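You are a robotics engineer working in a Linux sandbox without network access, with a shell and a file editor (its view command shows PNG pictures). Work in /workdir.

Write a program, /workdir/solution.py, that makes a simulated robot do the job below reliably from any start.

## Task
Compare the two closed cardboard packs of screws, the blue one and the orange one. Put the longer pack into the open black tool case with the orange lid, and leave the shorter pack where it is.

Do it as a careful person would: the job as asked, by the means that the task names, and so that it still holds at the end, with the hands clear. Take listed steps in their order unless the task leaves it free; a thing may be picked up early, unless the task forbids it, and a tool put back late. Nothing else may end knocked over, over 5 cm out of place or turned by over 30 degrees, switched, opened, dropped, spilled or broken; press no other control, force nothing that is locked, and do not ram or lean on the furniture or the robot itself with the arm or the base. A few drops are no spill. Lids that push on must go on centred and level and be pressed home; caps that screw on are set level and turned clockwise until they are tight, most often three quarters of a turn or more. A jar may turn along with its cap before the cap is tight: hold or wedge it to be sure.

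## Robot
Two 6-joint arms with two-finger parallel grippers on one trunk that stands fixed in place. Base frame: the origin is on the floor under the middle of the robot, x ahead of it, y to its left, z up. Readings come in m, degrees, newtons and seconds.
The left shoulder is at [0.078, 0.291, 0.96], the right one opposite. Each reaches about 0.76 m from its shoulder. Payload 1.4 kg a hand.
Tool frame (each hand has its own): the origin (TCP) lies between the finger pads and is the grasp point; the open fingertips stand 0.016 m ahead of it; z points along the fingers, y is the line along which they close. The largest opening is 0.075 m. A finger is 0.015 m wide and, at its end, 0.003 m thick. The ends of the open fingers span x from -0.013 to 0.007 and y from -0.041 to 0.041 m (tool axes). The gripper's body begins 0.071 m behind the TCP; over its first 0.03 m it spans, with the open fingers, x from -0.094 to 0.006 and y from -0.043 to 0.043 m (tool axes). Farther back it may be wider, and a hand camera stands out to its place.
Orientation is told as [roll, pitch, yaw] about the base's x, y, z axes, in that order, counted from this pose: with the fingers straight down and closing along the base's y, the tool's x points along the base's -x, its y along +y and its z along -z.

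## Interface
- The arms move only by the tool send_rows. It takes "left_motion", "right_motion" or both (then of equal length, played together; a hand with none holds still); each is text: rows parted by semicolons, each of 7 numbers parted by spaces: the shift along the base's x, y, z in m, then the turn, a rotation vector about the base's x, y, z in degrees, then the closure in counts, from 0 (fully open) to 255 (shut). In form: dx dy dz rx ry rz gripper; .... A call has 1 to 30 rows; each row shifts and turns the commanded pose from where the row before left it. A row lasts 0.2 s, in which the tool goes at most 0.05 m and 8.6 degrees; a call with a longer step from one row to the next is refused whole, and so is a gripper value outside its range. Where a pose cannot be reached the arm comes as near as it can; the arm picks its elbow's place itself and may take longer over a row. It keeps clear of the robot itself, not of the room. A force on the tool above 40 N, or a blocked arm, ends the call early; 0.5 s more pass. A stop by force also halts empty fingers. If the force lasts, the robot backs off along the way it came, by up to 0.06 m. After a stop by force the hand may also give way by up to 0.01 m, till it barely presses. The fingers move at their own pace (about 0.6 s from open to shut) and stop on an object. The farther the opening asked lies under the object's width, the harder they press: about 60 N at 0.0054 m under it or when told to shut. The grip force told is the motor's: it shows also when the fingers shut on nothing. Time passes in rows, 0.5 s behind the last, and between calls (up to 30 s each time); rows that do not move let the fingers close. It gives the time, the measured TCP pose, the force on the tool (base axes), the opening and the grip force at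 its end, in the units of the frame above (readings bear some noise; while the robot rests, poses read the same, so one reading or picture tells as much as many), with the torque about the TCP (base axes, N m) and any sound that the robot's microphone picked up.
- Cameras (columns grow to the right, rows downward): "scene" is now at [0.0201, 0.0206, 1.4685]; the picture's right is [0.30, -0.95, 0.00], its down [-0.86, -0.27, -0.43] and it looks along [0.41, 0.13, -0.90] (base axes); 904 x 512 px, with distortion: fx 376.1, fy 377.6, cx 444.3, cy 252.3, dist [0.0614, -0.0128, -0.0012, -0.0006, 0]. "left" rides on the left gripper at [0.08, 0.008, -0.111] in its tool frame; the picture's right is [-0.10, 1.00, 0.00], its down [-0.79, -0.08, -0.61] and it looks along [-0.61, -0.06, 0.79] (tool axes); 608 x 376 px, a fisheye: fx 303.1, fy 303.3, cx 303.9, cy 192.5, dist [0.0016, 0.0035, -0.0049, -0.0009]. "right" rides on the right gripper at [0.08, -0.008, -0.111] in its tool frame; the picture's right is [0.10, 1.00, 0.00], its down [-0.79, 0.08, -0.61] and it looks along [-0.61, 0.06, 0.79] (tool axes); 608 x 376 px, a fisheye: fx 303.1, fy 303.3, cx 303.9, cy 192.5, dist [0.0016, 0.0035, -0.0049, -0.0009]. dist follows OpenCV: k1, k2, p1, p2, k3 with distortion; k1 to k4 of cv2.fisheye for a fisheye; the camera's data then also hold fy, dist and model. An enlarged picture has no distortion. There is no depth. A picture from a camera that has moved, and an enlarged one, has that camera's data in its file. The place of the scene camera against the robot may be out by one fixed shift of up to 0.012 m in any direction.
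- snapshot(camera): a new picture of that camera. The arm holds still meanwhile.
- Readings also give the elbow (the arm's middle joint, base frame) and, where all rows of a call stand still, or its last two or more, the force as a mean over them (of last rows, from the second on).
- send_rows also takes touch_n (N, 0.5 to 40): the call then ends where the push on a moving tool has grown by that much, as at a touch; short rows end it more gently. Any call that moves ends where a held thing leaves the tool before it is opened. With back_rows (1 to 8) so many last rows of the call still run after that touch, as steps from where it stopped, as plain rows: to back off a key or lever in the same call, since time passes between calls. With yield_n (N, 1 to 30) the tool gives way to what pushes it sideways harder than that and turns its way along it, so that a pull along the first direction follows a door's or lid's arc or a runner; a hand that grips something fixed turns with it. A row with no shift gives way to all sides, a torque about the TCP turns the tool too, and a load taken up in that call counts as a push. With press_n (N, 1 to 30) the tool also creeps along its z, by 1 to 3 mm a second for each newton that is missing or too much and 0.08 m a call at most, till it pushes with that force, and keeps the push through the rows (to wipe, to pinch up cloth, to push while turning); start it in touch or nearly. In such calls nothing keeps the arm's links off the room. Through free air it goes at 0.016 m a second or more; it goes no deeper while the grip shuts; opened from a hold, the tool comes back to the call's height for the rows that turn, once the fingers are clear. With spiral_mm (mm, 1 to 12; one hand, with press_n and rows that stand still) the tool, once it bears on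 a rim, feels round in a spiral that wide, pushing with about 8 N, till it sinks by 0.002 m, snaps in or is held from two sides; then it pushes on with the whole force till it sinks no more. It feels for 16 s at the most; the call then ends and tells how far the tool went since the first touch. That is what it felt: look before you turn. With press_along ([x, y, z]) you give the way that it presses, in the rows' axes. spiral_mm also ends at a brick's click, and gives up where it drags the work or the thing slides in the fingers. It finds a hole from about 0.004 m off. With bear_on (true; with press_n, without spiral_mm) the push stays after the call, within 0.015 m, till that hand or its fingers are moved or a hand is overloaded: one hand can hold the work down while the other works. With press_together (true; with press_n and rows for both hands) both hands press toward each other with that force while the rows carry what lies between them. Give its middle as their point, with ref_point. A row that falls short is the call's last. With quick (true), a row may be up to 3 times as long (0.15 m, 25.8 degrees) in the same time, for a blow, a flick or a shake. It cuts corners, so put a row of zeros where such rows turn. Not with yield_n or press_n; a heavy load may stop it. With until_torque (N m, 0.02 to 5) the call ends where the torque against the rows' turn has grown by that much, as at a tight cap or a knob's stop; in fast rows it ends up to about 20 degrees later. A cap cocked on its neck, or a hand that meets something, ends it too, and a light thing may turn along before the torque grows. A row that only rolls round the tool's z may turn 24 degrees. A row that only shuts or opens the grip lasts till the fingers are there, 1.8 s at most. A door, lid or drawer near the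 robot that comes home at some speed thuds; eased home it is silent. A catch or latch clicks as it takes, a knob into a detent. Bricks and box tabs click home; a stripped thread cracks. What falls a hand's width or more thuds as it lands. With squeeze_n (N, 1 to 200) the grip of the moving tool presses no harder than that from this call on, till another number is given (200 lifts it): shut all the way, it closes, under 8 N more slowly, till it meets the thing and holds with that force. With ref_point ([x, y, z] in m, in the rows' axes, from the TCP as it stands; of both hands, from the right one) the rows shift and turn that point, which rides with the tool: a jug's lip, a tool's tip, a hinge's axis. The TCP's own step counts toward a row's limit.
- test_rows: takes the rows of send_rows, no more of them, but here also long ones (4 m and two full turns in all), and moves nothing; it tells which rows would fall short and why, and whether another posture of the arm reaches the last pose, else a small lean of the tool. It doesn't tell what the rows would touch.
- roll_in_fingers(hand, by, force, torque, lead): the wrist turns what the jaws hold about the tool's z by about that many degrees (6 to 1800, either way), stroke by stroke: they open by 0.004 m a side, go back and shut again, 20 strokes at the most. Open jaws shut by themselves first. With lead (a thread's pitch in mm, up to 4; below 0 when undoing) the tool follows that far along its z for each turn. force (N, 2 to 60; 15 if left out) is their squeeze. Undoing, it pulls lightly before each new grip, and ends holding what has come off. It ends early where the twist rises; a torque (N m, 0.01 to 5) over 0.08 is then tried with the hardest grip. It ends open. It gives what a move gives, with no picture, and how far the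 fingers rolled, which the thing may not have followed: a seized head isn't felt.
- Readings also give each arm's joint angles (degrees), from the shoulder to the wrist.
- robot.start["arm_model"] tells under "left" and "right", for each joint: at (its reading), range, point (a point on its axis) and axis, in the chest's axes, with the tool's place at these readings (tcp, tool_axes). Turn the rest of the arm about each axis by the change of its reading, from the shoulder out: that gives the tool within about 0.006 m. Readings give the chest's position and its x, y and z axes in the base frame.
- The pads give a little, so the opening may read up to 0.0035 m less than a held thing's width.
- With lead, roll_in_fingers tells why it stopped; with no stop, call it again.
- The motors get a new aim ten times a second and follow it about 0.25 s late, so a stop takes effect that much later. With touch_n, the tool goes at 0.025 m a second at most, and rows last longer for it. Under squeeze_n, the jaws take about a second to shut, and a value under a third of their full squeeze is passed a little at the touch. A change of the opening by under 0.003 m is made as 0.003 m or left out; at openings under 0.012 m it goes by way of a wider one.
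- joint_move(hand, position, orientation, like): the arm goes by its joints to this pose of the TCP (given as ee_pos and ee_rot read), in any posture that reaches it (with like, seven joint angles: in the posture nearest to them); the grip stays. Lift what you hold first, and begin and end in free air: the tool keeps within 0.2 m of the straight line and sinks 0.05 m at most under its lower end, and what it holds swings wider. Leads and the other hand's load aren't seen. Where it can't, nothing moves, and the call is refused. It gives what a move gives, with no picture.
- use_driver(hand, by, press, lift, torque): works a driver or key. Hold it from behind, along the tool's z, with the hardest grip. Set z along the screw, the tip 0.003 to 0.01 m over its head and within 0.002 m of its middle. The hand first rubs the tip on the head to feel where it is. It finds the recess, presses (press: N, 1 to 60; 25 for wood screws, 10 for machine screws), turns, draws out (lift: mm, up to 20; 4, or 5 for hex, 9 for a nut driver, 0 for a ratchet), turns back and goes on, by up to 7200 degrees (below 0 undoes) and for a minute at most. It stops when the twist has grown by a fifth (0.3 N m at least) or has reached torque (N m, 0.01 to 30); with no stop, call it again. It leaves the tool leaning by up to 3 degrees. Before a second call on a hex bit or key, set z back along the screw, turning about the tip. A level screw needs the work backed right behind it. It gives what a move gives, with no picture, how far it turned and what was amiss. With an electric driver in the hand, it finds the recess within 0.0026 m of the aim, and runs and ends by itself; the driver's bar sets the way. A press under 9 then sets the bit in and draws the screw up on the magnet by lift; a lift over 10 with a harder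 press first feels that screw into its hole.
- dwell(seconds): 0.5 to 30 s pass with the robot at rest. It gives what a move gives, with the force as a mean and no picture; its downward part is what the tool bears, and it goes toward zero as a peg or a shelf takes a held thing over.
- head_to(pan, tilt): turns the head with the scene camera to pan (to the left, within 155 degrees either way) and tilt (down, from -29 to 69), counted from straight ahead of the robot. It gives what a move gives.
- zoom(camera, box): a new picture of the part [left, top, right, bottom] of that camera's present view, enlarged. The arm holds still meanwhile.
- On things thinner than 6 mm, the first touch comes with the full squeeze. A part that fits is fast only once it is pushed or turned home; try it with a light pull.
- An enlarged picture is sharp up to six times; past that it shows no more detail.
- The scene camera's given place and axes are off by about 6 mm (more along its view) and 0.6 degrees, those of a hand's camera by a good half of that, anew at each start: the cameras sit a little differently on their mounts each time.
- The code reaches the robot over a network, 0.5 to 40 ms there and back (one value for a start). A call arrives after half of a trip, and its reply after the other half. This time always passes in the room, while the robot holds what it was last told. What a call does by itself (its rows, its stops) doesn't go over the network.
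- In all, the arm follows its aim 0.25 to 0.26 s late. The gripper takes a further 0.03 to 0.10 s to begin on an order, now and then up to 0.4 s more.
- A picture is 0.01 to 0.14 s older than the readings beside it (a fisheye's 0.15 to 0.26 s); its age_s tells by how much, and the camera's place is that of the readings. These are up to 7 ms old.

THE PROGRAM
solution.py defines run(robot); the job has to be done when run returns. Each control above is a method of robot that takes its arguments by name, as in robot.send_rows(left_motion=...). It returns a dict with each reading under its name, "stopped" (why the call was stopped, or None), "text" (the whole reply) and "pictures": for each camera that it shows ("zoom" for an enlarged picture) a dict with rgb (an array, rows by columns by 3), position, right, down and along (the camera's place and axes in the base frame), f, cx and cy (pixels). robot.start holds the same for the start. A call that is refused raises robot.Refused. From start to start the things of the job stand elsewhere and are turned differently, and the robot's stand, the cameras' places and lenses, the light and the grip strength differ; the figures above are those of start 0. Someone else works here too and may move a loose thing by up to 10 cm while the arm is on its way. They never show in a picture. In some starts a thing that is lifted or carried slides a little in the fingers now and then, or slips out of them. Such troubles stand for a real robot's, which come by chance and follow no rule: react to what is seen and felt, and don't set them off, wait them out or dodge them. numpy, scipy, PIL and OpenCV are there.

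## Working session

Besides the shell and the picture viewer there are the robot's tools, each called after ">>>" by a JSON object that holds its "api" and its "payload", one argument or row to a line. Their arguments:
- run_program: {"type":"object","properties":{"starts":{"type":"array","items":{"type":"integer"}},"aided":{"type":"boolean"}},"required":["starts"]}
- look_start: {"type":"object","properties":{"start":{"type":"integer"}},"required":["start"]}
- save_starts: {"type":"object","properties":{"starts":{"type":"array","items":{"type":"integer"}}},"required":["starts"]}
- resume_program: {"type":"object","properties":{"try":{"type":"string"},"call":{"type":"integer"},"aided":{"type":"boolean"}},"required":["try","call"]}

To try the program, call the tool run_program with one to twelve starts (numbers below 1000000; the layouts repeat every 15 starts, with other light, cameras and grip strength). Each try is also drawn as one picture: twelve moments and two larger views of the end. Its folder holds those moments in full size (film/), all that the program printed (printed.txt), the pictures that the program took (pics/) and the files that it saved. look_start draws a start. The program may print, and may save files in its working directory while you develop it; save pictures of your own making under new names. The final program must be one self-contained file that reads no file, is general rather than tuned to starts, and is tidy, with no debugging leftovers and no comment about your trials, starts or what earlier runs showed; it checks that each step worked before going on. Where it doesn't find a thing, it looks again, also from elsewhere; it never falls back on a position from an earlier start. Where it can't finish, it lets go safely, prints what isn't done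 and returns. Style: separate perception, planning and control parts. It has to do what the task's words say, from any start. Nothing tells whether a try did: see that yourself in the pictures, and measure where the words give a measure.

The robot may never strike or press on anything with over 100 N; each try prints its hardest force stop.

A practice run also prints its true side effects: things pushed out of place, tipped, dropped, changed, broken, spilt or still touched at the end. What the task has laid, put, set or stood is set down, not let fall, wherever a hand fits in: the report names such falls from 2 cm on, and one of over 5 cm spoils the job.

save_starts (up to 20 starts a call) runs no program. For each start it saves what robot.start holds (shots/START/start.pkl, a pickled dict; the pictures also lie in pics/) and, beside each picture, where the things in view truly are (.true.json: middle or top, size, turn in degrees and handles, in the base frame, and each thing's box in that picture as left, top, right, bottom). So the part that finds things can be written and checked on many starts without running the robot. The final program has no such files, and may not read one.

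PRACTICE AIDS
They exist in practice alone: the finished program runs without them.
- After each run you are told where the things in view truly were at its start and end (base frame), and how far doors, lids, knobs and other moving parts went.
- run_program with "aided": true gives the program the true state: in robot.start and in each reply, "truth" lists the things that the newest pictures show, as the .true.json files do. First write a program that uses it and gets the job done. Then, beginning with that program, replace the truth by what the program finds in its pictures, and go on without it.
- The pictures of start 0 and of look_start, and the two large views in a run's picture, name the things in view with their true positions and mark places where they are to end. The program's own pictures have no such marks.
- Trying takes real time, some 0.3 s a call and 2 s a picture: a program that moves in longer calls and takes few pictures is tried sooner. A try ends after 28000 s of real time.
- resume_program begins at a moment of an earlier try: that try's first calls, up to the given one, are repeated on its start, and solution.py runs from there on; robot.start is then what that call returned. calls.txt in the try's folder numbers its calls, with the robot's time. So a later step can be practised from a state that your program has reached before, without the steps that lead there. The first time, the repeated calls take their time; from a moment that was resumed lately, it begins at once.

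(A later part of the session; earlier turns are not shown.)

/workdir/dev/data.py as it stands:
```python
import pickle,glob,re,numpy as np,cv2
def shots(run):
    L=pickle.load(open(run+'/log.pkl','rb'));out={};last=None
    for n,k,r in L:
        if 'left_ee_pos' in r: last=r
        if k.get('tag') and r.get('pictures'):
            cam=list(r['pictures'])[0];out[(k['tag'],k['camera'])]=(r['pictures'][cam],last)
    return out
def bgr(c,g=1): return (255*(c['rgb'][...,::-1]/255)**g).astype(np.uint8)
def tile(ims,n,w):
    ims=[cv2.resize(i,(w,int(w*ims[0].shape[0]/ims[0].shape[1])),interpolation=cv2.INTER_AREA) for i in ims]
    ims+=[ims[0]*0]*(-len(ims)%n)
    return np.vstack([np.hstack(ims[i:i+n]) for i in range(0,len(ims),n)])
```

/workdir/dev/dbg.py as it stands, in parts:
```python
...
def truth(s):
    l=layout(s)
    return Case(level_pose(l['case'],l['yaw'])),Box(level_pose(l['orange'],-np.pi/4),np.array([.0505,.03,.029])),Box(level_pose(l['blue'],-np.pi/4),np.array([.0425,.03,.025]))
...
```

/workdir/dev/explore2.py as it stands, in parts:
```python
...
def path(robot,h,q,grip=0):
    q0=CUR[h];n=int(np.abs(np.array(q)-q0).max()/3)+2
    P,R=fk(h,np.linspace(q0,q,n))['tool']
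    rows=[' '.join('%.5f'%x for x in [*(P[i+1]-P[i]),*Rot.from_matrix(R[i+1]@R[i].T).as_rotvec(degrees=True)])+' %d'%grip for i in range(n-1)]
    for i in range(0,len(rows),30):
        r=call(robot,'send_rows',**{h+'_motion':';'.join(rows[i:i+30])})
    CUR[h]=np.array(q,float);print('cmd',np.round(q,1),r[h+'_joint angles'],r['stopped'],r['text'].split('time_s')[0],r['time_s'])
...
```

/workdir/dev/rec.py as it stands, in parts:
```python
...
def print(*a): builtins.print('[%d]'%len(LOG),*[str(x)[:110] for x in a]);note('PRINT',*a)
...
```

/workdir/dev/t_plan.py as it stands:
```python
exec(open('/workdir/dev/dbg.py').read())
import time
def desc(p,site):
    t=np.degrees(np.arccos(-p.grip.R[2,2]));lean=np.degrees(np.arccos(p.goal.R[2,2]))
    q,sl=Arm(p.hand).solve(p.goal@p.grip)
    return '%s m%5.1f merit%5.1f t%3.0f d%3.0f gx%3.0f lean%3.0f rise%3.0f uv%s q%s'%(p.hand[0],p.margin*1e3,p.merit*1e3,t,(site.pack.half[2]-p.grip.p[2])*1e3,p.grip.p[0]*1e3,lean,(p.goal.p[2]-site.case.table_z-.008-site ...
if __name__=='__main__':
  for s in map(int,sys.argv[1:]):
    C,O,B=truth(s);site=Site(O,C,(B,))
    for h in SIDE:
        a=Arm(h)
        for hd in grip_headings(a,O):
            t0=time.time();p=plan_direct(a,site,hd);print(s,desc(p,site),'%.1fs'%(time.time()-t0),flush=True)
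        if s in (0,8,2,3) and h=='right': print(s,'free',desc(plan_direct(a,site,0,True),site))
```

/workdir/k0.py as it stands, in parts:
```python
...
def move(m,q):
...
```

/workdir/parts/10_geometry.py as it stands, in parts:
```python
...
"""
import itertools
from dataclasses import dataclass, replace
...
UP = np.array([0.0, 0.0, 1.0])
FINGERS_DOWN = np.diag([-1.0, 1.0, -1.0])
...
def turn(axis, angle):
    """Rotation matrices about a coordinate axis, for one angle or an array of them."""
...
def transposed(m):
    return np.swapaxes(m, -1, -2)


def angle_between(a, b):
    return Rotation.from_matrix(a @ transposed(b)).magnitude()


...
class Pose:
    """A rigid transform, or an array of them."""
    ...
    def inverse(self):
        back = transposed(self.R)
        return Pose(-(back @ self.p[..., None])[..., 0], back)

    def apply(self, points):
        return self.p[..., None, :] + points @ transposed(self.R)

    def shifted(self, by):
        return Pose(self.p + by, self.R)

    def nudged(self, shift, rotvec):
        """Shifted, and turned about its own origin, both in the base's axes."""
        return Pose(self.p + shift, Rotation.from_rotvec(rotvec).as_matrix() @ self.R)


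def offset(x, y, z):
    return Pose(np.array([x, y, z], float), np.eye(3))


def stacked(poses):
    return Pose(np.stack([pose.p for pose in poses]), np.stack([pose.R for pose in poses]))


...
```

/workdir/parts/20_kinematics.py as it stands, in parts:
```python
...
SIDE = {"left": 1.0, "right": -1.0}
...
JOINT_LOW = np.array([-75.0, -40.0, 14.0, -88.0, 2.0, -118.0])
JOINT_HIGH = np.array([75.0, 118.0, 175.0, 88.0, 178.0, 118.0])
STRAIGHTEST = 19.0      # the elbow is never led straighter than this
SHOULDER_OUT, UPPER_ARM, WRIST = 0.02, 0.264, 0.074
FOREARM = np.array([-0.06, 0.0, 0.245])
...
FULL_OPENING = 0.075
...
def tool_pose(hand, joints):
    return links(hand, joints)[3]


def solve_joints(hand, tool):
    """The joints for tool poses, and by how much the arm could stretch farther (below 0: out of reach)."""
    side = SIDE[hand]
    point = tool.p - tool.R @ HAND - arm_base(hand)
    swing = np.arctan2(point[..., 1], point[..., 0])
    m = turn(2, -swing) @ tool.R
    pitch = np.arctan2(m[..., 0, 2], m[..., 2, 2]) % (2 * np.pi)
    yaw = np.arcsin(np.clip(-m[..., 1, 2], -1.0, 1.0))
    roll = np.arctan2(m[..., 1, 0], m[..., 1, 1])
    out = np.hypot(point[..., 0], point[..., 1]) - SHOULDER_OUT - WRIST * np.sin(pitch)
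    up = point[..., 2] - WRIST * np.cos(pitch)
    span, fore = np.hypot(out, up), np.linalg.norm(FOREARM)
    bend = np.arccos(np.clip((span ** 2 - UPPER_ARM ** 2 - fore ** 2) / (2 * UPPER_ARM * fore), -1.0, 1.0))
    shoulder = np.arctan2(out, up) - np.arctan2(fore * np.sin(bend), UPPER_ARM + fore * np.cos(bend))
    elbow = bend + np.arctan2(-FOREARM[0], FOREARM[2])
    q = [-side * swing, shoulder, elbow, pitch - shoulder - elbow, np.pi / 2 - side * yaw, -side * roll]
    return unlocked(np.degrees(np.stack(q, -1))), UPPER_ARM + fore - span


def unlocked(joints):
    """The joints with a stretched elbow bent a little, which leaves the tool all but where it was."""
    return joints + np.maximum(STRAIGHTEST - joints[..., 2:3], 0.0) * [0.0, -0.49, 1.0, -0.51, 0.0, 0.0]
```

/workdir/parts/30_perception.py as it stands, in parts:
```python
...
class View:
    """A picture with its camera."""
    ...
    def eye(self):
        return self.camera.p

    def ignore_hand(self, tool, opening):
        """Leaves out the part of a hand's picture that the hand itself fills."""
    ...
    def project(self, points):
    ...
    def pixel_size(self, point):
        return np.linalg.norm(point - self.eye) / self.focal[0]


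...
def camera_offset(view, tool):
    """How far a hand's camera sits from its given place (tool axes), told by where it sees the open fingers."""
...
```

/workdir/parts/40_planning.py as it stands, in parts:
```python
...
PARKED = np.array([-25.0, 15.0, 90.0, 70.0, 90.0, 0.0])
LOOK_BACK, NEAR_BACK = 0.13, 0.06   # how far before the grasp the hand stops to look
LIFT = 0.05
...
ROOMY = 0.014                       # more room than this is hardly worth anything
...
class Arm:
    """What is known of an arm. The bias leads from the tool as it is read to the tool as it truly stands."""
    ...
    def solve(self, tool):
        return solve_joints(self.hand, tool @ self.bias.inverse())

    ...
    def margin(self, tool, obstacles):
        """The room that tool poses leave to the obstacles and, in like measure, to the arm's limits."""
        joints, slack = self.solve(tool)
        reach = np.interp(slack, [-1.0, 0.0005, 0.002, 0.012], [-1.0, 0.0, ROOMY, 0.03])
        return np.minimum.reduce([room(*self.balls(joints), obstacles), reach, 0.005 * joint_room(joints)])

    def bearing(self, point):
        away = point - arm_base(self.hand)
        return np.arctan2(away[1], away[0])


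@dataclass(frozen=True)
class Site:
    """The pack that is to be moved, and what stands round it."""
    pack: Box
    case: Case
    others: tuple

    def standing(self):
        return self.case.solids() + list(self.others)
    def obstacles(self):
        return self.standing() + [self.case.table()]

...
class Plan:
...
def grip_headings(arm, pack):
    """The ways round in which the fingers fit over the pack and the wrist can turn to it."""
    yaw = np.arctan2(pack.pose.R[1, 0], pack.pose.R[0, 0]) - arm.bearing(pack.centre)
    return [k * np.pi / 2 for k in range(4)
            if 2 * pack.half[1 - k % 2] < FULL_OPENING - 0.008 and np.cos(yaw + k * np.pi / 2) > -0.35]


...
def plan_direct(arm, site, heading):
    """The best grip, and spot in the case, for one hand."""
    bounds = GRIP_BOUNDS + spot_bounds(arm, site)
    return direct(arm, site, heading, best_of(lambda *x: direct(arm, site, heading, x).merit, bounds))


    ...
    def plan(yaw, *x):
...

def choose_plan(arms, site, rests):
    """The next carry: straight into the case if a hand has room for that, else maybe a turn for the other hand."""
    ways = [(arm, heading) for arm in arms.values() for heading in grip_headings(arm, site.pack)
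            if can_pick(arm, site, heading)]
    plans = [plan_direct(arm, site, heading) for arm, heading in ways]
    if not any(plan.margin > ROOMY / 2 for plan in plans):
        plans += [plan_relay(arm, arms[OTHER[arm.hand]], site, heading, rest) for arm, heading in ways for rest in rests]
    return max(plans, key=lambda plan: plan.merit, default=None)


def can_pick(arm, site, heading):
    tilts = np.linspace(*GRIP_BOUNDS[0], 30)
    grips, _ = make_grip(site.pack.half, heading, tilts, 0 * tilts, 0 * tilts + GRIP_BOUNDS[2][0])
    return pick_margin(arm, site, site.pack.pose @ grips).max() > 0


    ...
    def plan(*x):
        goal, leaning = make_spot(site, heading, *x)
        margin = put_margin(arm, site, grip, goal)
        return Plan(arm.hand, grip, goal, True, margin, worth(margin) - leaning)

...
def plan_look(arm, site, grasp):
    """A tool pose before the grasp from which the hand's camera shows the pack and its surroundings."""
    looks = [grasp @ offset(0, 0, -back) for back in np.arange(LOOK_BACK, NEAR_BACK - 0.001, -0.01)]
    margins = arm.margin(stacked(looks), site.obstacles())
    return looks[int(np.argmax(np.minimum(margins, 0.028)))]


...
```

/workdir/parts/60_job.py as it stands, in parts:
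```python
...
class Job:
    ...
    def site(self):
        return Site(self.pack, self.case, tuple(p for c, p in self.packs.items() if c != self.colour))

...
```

```bash
cd /workdir; cp -r parts /tmp/parts_v1; python - <<'E'
def sub(f,a,b):
    s=open(f).read(); assert s.count(a)==1,(f,a,s.count(a)); open(f,'w').write(s.replace(a,b))
K='parts/20_kinematics.py'
sub(K,'STRAIGHTEST = 19.0      # the elbow is never led straighter than this\n','''STRAIGHTEST = 23.5      # an arm that is led to its full stretch moves unpredictably
STIFFNESS = np.radians([80.0, 80.0, 80.0, 10.0, 10.0, 10.0])    # N m for each degree that a joint trails its command
FRICTION = np.array([0.18, 0.82, 0.2, 0.2, 0.28, 0.27])         # degrees that a joint trails by friction
''')
sub(K,'''def solve_joints(hand, tool):''','''def give(hand, joints):
    """The degrees by which the joints have to be led for each newton that hangs on the tool."""
    heights = tool_pose(hand, joints[..., None, :] + 0.1 * np.eye(7, 6)).p[..., 2]
    return (heights[..., :6] - heights[..., 6:]) / np.radians(0.1) / STIFFNESS


def solve_joints(hand, tool):''')
P='parts/40_planning.py'
sub(P,'''[-1.0, 0.0005, 0.002, 0.012], [-1.0, 0.0, ROOMY, 0.03])''','''[-1.0, 0.0015, 0.004, 0.014], [-1.0, 0.0, ROOMY, 0.03])''')
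sub(P,'''        return np.arctan2(away[1], away[0])
''','''        return np.arctan2(away[1], away[0])

    def leaning(self, tool, angles):
        """The pose, turned about its TCP so that the fingers point farther outward by each of these angles."""
        return tool.nudged(np.zeros((len(angles), 3)), np.outer(-angles, turn(2, self.bearing(tool.p))[:, 1]))

    def within_reach(self, tool):
        """The pose, leaning outward by as little as keeps the elbow bent."""
        poses = self.leaning(tool, np.linspace(0.0, 0.15, 60))
        return poses[np.argmax(np.minimum(self.solve(poses)[1], 0.003))]
''')
sub(P,'LOOK_BACK, NEAR_BACK = 0.13, 0.06 ','LOOK_BACK, NEAR_BACK = 0.13, 0.07 ')
sub(P,'''    looks = [grasp @ offset(0, 0, -back) for back in np.arange(LOOK_BACK, NEAR_BACK - 0.001, -0.01)]
    margins = arm.margin(stacked(looks), site.obstacles())
    return looks[int(np.argmax(np.minimum(margins, 0.028)))]
''','''    too_flat = max(np.arccos(-grasp.R[2, 2]) - 0.45, 0.0)
    looks = stacked([steeper @ offset(0, 0, -back) for back in np.linspace(LOOK_BACK, NEAR_BACK, 7)
                     for steeper in arm.leaning(grasp, np.linspace(-too_flat, 0.0, 4))])
    return looks[np.argmax(np.minimum(arm.margin(looks, site.obstacles()), 0.028))]
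''')
sub(P,'''def choose_plan(arms, site, rests):
    """The next carry: straight into the case if a hand has room for that, else maybe a turn for the other hand."""
    ways = [(arm, heading) for arm in arms.values() for heading in grip_headings(arm, site.pack)
            if can_pick(arm, site, heading)]
    plans = [plan_direct(arm, site, heading) for arm, heading in ways]
    if not any(plan.margin > ROOMY / 2 for plan in plans):
''','''def choose_plan(arms, pickers, site, rests, enough):
    """The next carry: straight into the case if a hand has enough room for that, else maybe a turn for the other."""
    ways = [(arms[hand], heading) for hand in pickers for heading in grip_headings(arms[hand], site.pack)
            if can_pick(arms[hand], site, heading)]
    plans = [plan_direct(arm, site, heading) for arm, heading in ways]
    if not any(plan.margin > enough for plan in plans):
''')
E
cat > parts/50_control.py <<'E'


# ======================================================================================
# Control
# ======================================================================================

SQUEEZE = 50.0
OPEN, SHUT = 0, 255
ROW_SHIFT, ROW_TURN, MOST_ROWS = 0.04, np.radians(7.5), 30


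class Setback(Exception):
    """A step did not work, and things have to be looked at afresh."""


def read_pose(reply, hand):
    axes = Rotation.from_euler("xyz", reply[hand + "_ee_rot"], degrees=True).as_matrix()
    return Pose(np.array(reply[hand + "_ee_pos"], float), axes @ FINGERS_DOWN)


class Head:
    """The scene camera. Its pictures are shifted so that they agree with those of the hand that looked last."""

    def __init__(self, robot):
        self.robot, self.view, self.shift = robot, None, np.zeros(3)

    def placed(self, picture):
        view = View(picture)
        view.camera = view.camera.shifted(self.shift)
        return view

    def look(self, pan, tilt):
        self.robot.head_to(pan=pan, tilt=tilt)
        self.view = self.placed(self.robot.snapshot(camera="scene")["pictures"]["scene"])
        return self.view

    def zoom(self, point, radius):
        """An enlarged picture of what lies round a point."""
        size = np.array([self.view.width, self.view.height])
        half = size * min(radius / self.view.pixel_size(point) / size[1], 0.49)
        middle = np.clip(self.view.project(point), half, size - half)
        box = [int(value) for value in np.concatenate([middle - half, middle + half])]
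        return self.placed(self.robot.zoom(camera="scene", box=box)["pictures"]["zoom"])


class Hand:
    """An arm with its gripper and camera.

    The joints are soft and have friction, so the command is led ahead of the joints that are aimed at.
    """

    def __init__(self, robot, name):
        self.robot, self.name, self.arm = robot, name, Arm(name)
        self.reply, self.closure = robot.start, OPEN
        self.weight = 0.0           # what the hand is thought to bear
        self.lose_track()
        view, tool = View(robot.start["pictures"][name]), read_pose(robot.start, name)
        self.mount = tool.inverse() @ view.camera
        self.camera_shifts = [camera_offset(view, tool)]

    def lose_track(self):
        """At the start and after a stop, the robot's command lies only about where the arm stands."""
        self.command = self.aim = self.joints
        self.anchored = False
        self.drag = np.zeros(6)     # the lead that overcomes friction
        self.borne = 0.0            # the weight that the command allows for
        self.trim = np.zeros(3)     # what the readings have shown to be missing beyond both

    def anchor(self):
        """Makes sure of the robot's command by giving it as a whole pose. Only for free air."""
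        if self.anchored:
            return
        self.command = unlocked(self.command)
        tool = tool_pose(self.name, self.command)
        angles = Rotation.from_matrix(tool.R @ FINGERS_DOWN).as_euler("xyz", degrees=True)
        with suppress(self.robot.Refused):
            self.reply = self.robot.joint_move(hand=self.name, position=tool.p.tolist(), orientation=angles.tolist(),
                                               like=np.insert(self.command, 2, 0.0).tolist())
            self.anchored = not self.reply["stopped"]

    @property
    def joints(self):
        return np.delete(np.array(self.reply[self.name + "_joint angles"], float), 2)

    @property
    def tool(self):
        return read_pose(self.reply, self.name) @ self.arm.bias

    @property
    def opening(self):
        return self.reply[self.name + "_opening"]

    def send(self, commands, **options):
        """Leads the command through these joint angles, a row each, and lets the arm come to rest."""
        commands = np.vstack([self.command, *commands, commands[-1], commands[-1]])
        for first in range(0, len(commands) - 1, MOST_ROWS):
            part = commands[first:first + MOST_ROWS + 1]
            tools = tool_pose(self.name, part)
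            turns = Rotation.from_matrix(tools.R[1:] @ transposed(tools.R[:-1])).as_rotvec(degrees=True)
            rows = [" ".join(f"{value:.6f}" for value in row) + f" {self.closure}"
                    for row in np.hstack([np.diff(tools.p, axis=0), turns])]
            try:
                self.reply = self.robot.send_rows(**{self.name + "_motion": ";".join(rows)}, **options)
            except self.robot.Refused as refusal:
                self.aim = self.joints
                raise Setback(f"a move of the {self.name} arm was refused: {refusal}") from None
            self.command = part[-1]
            if self.reply["stopped"]:
                self.lose_track()
                raise Setback(f"the {self.name} arm {self.reply['stopped']}")

    def paced(self, path, pace):
        """Rows along a path of joint angles that ease in and out; pace 1 is about the fastest that rows allow."""
        tools = tool_pose(self.name, path)
        steps = np.maximum.reduce([np.linalg.norm(np.diff(tools.p, axis=0), axis=1) / ROW_SHIFT,
                                   angle_between(tools.R[1:], tools.R[:-1]) / ROW_TURN,
                                   np.radians(np.abs(np.diff(path, axis=0)).max(1)) / (1.5 * ROW_TURN)])
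        gone = np.concatenate([[0.0], np.cumsum(steps + 1e-9)])
        count = int(gone[-1] / pace) + 3
        speeds = np.minimum(np.minimum(np.arange(1, count + 1), np.arange(count, 0, -1)), 3.0)
        marks = np.cumsum(speeds) / speeds.sum() * gone[-1]
        return np.column_stack([np.interp(marks, gone, joint) for joint in path.T])

    def follow(self, path, pace=1.0):
        """Moves the joints along a path that begins at their present aim."""
        aims = self.paced(path, pace)
        weights = np.linspace(self.borne, self.weight, len(aims) + 1)[1:, None]
        commands = aims + weights * give(self.name, aims)
        for aim, command in zip(aims, commands):
            self.drag = np.clip(self.drag + 8.0 * (aim - self.aim), -FRICTION, FRICTION)
            self.aim = aim
            command += self.drag
        self.borne = self.weight
        self.send(np.clip(unlocked(commands), JOINT_LOW + 1.0, JOINT_HIGH - 1.0))

    def glide(self, tool, pace=0.4):
        """A straight move. Gives what is left between the tool and that pose."""
        start, end = self.arm.tool(self.aim), self.arm.within_reach(tool.shifted(self.trim))
        share = np.linspace(0, 1, 12)[:, None]
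        twist = Rotation.from_matrix(end.R @ start.R.T).as_rotvec()
        self.follow(self.arm.solve(start.nudged(share * (end.p - start.p), share * twist))[0], pace)
        return tool.p - self.tool.p

    def creep(self, tool, way, step, slack):
        """Comes to a pose in steps along a direction, and keeps to that line by the readings.

        Tells whether it got there: it stops where something holds the tool back by more than slack.
        """
        self.trim = self.arm.tool(self.aim).p - self.tool.p
        distance = max((tool.p - self.tool.p) @ way, 1e-6)
        for left in np.linspace(distance, 0.0, int(distance / step) + 2)[1:]:
            miss = self.glide(tool.shifted(-left * way), 0.2)
            if miss @ way > slack:
                return False
            self.trim = self.trim + 0.6 * (miss - (miss @ way) * way)
        return True

    def bear(self, weight):
        """Takes up this weight, or hands it over, without moving from where the arm stands."""
        self.weight, self.aim, self.drag, self.trim = weight, self.joints, np.zeros(6), np.zeros(3)
        self.send(np.linspace(self.command, unlocked(self.aim + weight * give(self.name, self.aim)), 6)[1:])
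        self.borne = weight

    def weigh(self):
        """Corrects the weight by how far the tool hangs below its aim. Only for free air."""
        aimed = self.arm.tool(self.aim).p[2]
        each_newton = self.arm.tool(self.aim + give(self.name, self.aim)).p[2] - aimed
        self.weight = float(np.clip(self.borne + (aimed - self.tool.p[2]) / each_newton, 0.0, 14.0))

    def ease_off(self):
        """Hands the weight over to what lies below, so that the hand stays where it is when it lets go."""
        for _ in range(3):
            height = self.tool.p[2]
            self.bear(0.0)
            if self.tool.p[2] > height - 0.004:
                return

    def shut(self):
        self.closure = SHUT
        self.send([self.command] * 5, squeeze_n=SQUEEZE)

    def open(self):
        self.closure, self.weight = OPEN, 0.0
        self.send([self.command] * 2)

    def wait(self):
        self.reply = self.robot.dwell(seconds=1.0)

    def look(self):
        """A picture from the hand's camera and the tool's pose, both placed by all that is known of the hand."""
        view = View(self.robot.snapshot(camera=self.name)["pictures"][self.name])
        tool = view.camera @ self.mount.inverse() @ self.arm.bias
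        view.camera = tool @ self.mount
        if self.opening > FULL_OPENING - 0.001 and len(self.camera_shifts) < 3:
            self.camera_shifts.append(camera_offset(view, tool))
        view.camera = view.camera.shifted(tool.R @ np.median(self.camera_shifts, axis=0))
        view.ignore_hand(tool, self.opening)
        return view, tool
E
sed -i 's/^import itertools$/import itertools\nfrom contextlib import suppress/' parts/10_geometry.py
cat > dev/t_plan2.py <<'E'
exec(open('/workdir/dev/t_plan.py').read().split("if __name__")[0])
for s in map(int,sys.argv[1:]):
    C,O,B=truth(s);site=Site(O,C,(B,));arms={h:Arm(h) for h in SIDE}
    t0=time.time();p=choose_plan(arms,SIDE,site,[O.centre-O.half[2]*UP],0.007);print(s,'direct' if p.into_case else 'RELAY ',desc(p,site),'%.1fs'%(time.time()-t0),flush=True)
E
export OMP_NUM_THREADS=1; python dev/t_plan2.py 0 1 2 3 4 5 6 > /tmp/a & python dev/t_plan2.py 7 8 9 10 11 12 13 14 > /tmp/b; wait; cat /tmp/a /tmp/b
python - <<'E'
exec(open('/workdir/dev/dbg.py').read())
for q in ([0,25,95,75,90,0],[35,25,95,75,90,0],[0,15,95,85,90,0],[0,30,80,80,90,0]):
    T=tool_pose('left',np.array(q,float));print(q,T.p,T.apply(np.array([[0.08,0.008,-0.111]]))[0],T.R@[-0.61,-0.06,0.79])
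print(give('right',np.array([26,104.7,31.8,13.9,108.8,36.8]))*5.3, give('left',np.array([21.6,110.1,30.5,-4.4,73,-22.7]))*5.3)
E
```

```text
0 RELAY  l m 14.0 merit -1.0 t 12 d 23 gx -0 lean  0 rise 10 uv[ 0.36  -0.139] q[ 20.  89.  74.  13. 101.  69.] 12.2s
1 direct l m 15.3 merit 11.6 t 11 d 15 gx -0 lean  7 rise  4 uv[0.125 0.02 ] q[ 29. 107.  29.  26.  89.  -2.] 2.2s
2 direct l m 12.9 merit  7.6 t 23 d 15 gx -5 lean  9 rise  7 uv[-0.127 -0.015] q[ 24. 109.  28.  13.  84. -22.] 2.4s
3 direct l m 11.3 merit  4.7 t 22 d 15 gx  0 lean 21 rise 16 uv[-0.118 -0.019] q[ 22. 111.  27.   3.  73. -28.] 2.6s
4 direct l m 14.1 merit  8.4 t 16 d 15 gx -0 lean 19 rise 14 uv[-0.123 -0.018] q[  6. 108.  28.  15.  70. -39.] 1.9s
5 direct l m 14.1 merit  9.0 t 13 d 15 gx  0 lean 19 rise 13 uv[-0.123 -0.022] q[ 14. 108.  28.  14.  74. -26.] 3.2s
6 direct l m 14.0 merit 10.3 t 18 d 15 gx -5 lean  6 rise  4 uv[-0.126 -0.022] q[ 19. 108.  28.  22.  80. -24.] 2.6s
7 direct l m 30.0 merit 17.7 t 21 d 20 gx  0 lean  2 rise -0 uv[ 0.013 -0.002] q[ 19.  99.  51.  12.  76. -35.] 1.3s
8 RELAY  l m 14.0 merit  0.2 t 51 d 23 gx  0 lean  0 rise 10 uv[-0.018  0.262] q[ 41.  98.  66. -14. 133.  50.] 9.4s
9 direct l m 30.0 merit 17.3 t 51 d 23 gx  0 lean  1 rise -1 uv[-0.014  0.008] q[ 19. 111.  41. -22. 109.  15.] 2.3s
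10 direct l m 30.0 merit 17.6 t 26 d 23 gx  0 lean  5 rise  2 uv[-0.009 -0.004] q[ 23. 105.  41.   4.  85.  -8.] 1.7s
11 direct l m 16.5 merit 13.1 t 10 d 15 gx  0 lean  0 rise -2 uv[-0.127 -0.018] q[ 20. 107.  31.  33.  87. -19.] 1.9s
12 direct l m 30.0 merit 17.5 t 35 d 22 gx -0 lean  3 rise  0 uv[ 0.002 -0.001] q[ 15. 103.  48.  -4.  72. -26.] 1.5s
13 direct l m 14.0 merit  9.9 t 17 d 15 gx -0 lean 11 rise  8 uv[0.125 0.021] q[ 17. 108.  28.  19.  78. -27.] 3.6s
14 direct l m 30.0 merit 17.5 t 29 d 23 gx -0 lean  4 rise  2 uv[ 0.009 -0.003] q[ 19. 104.  44.   2.  75. -24.] 2.0s
[0, 25, 95, 75, 90, 0] [0.329 0.3   0.908] [0.281 0.308 1.036] [ 0.385 -0.06  -0.921]
[35, 25, 95, 75, 90, 0] [0.28  0.146 0.908] [0.245 0.18  1.036] [ 0.281 -0.27  -0.921]
[0, 15, 95, 85, 90, 0] [0.294 0.3   0.967] [0.246 0.308 1.095] [ 0.385 -0.06  -0.921]
[0, 30, 80, 80, 90, 0] [0.378 0.3   0.932] [0.318 0.308 1.055] [ 0.464 -0.06  -0.884]
[ 0.    -2.107 -1.138 -2.662  0.76   0.096] [ 0.    -2.22  -1.279 -4.107 -0.707 -0.096]
```

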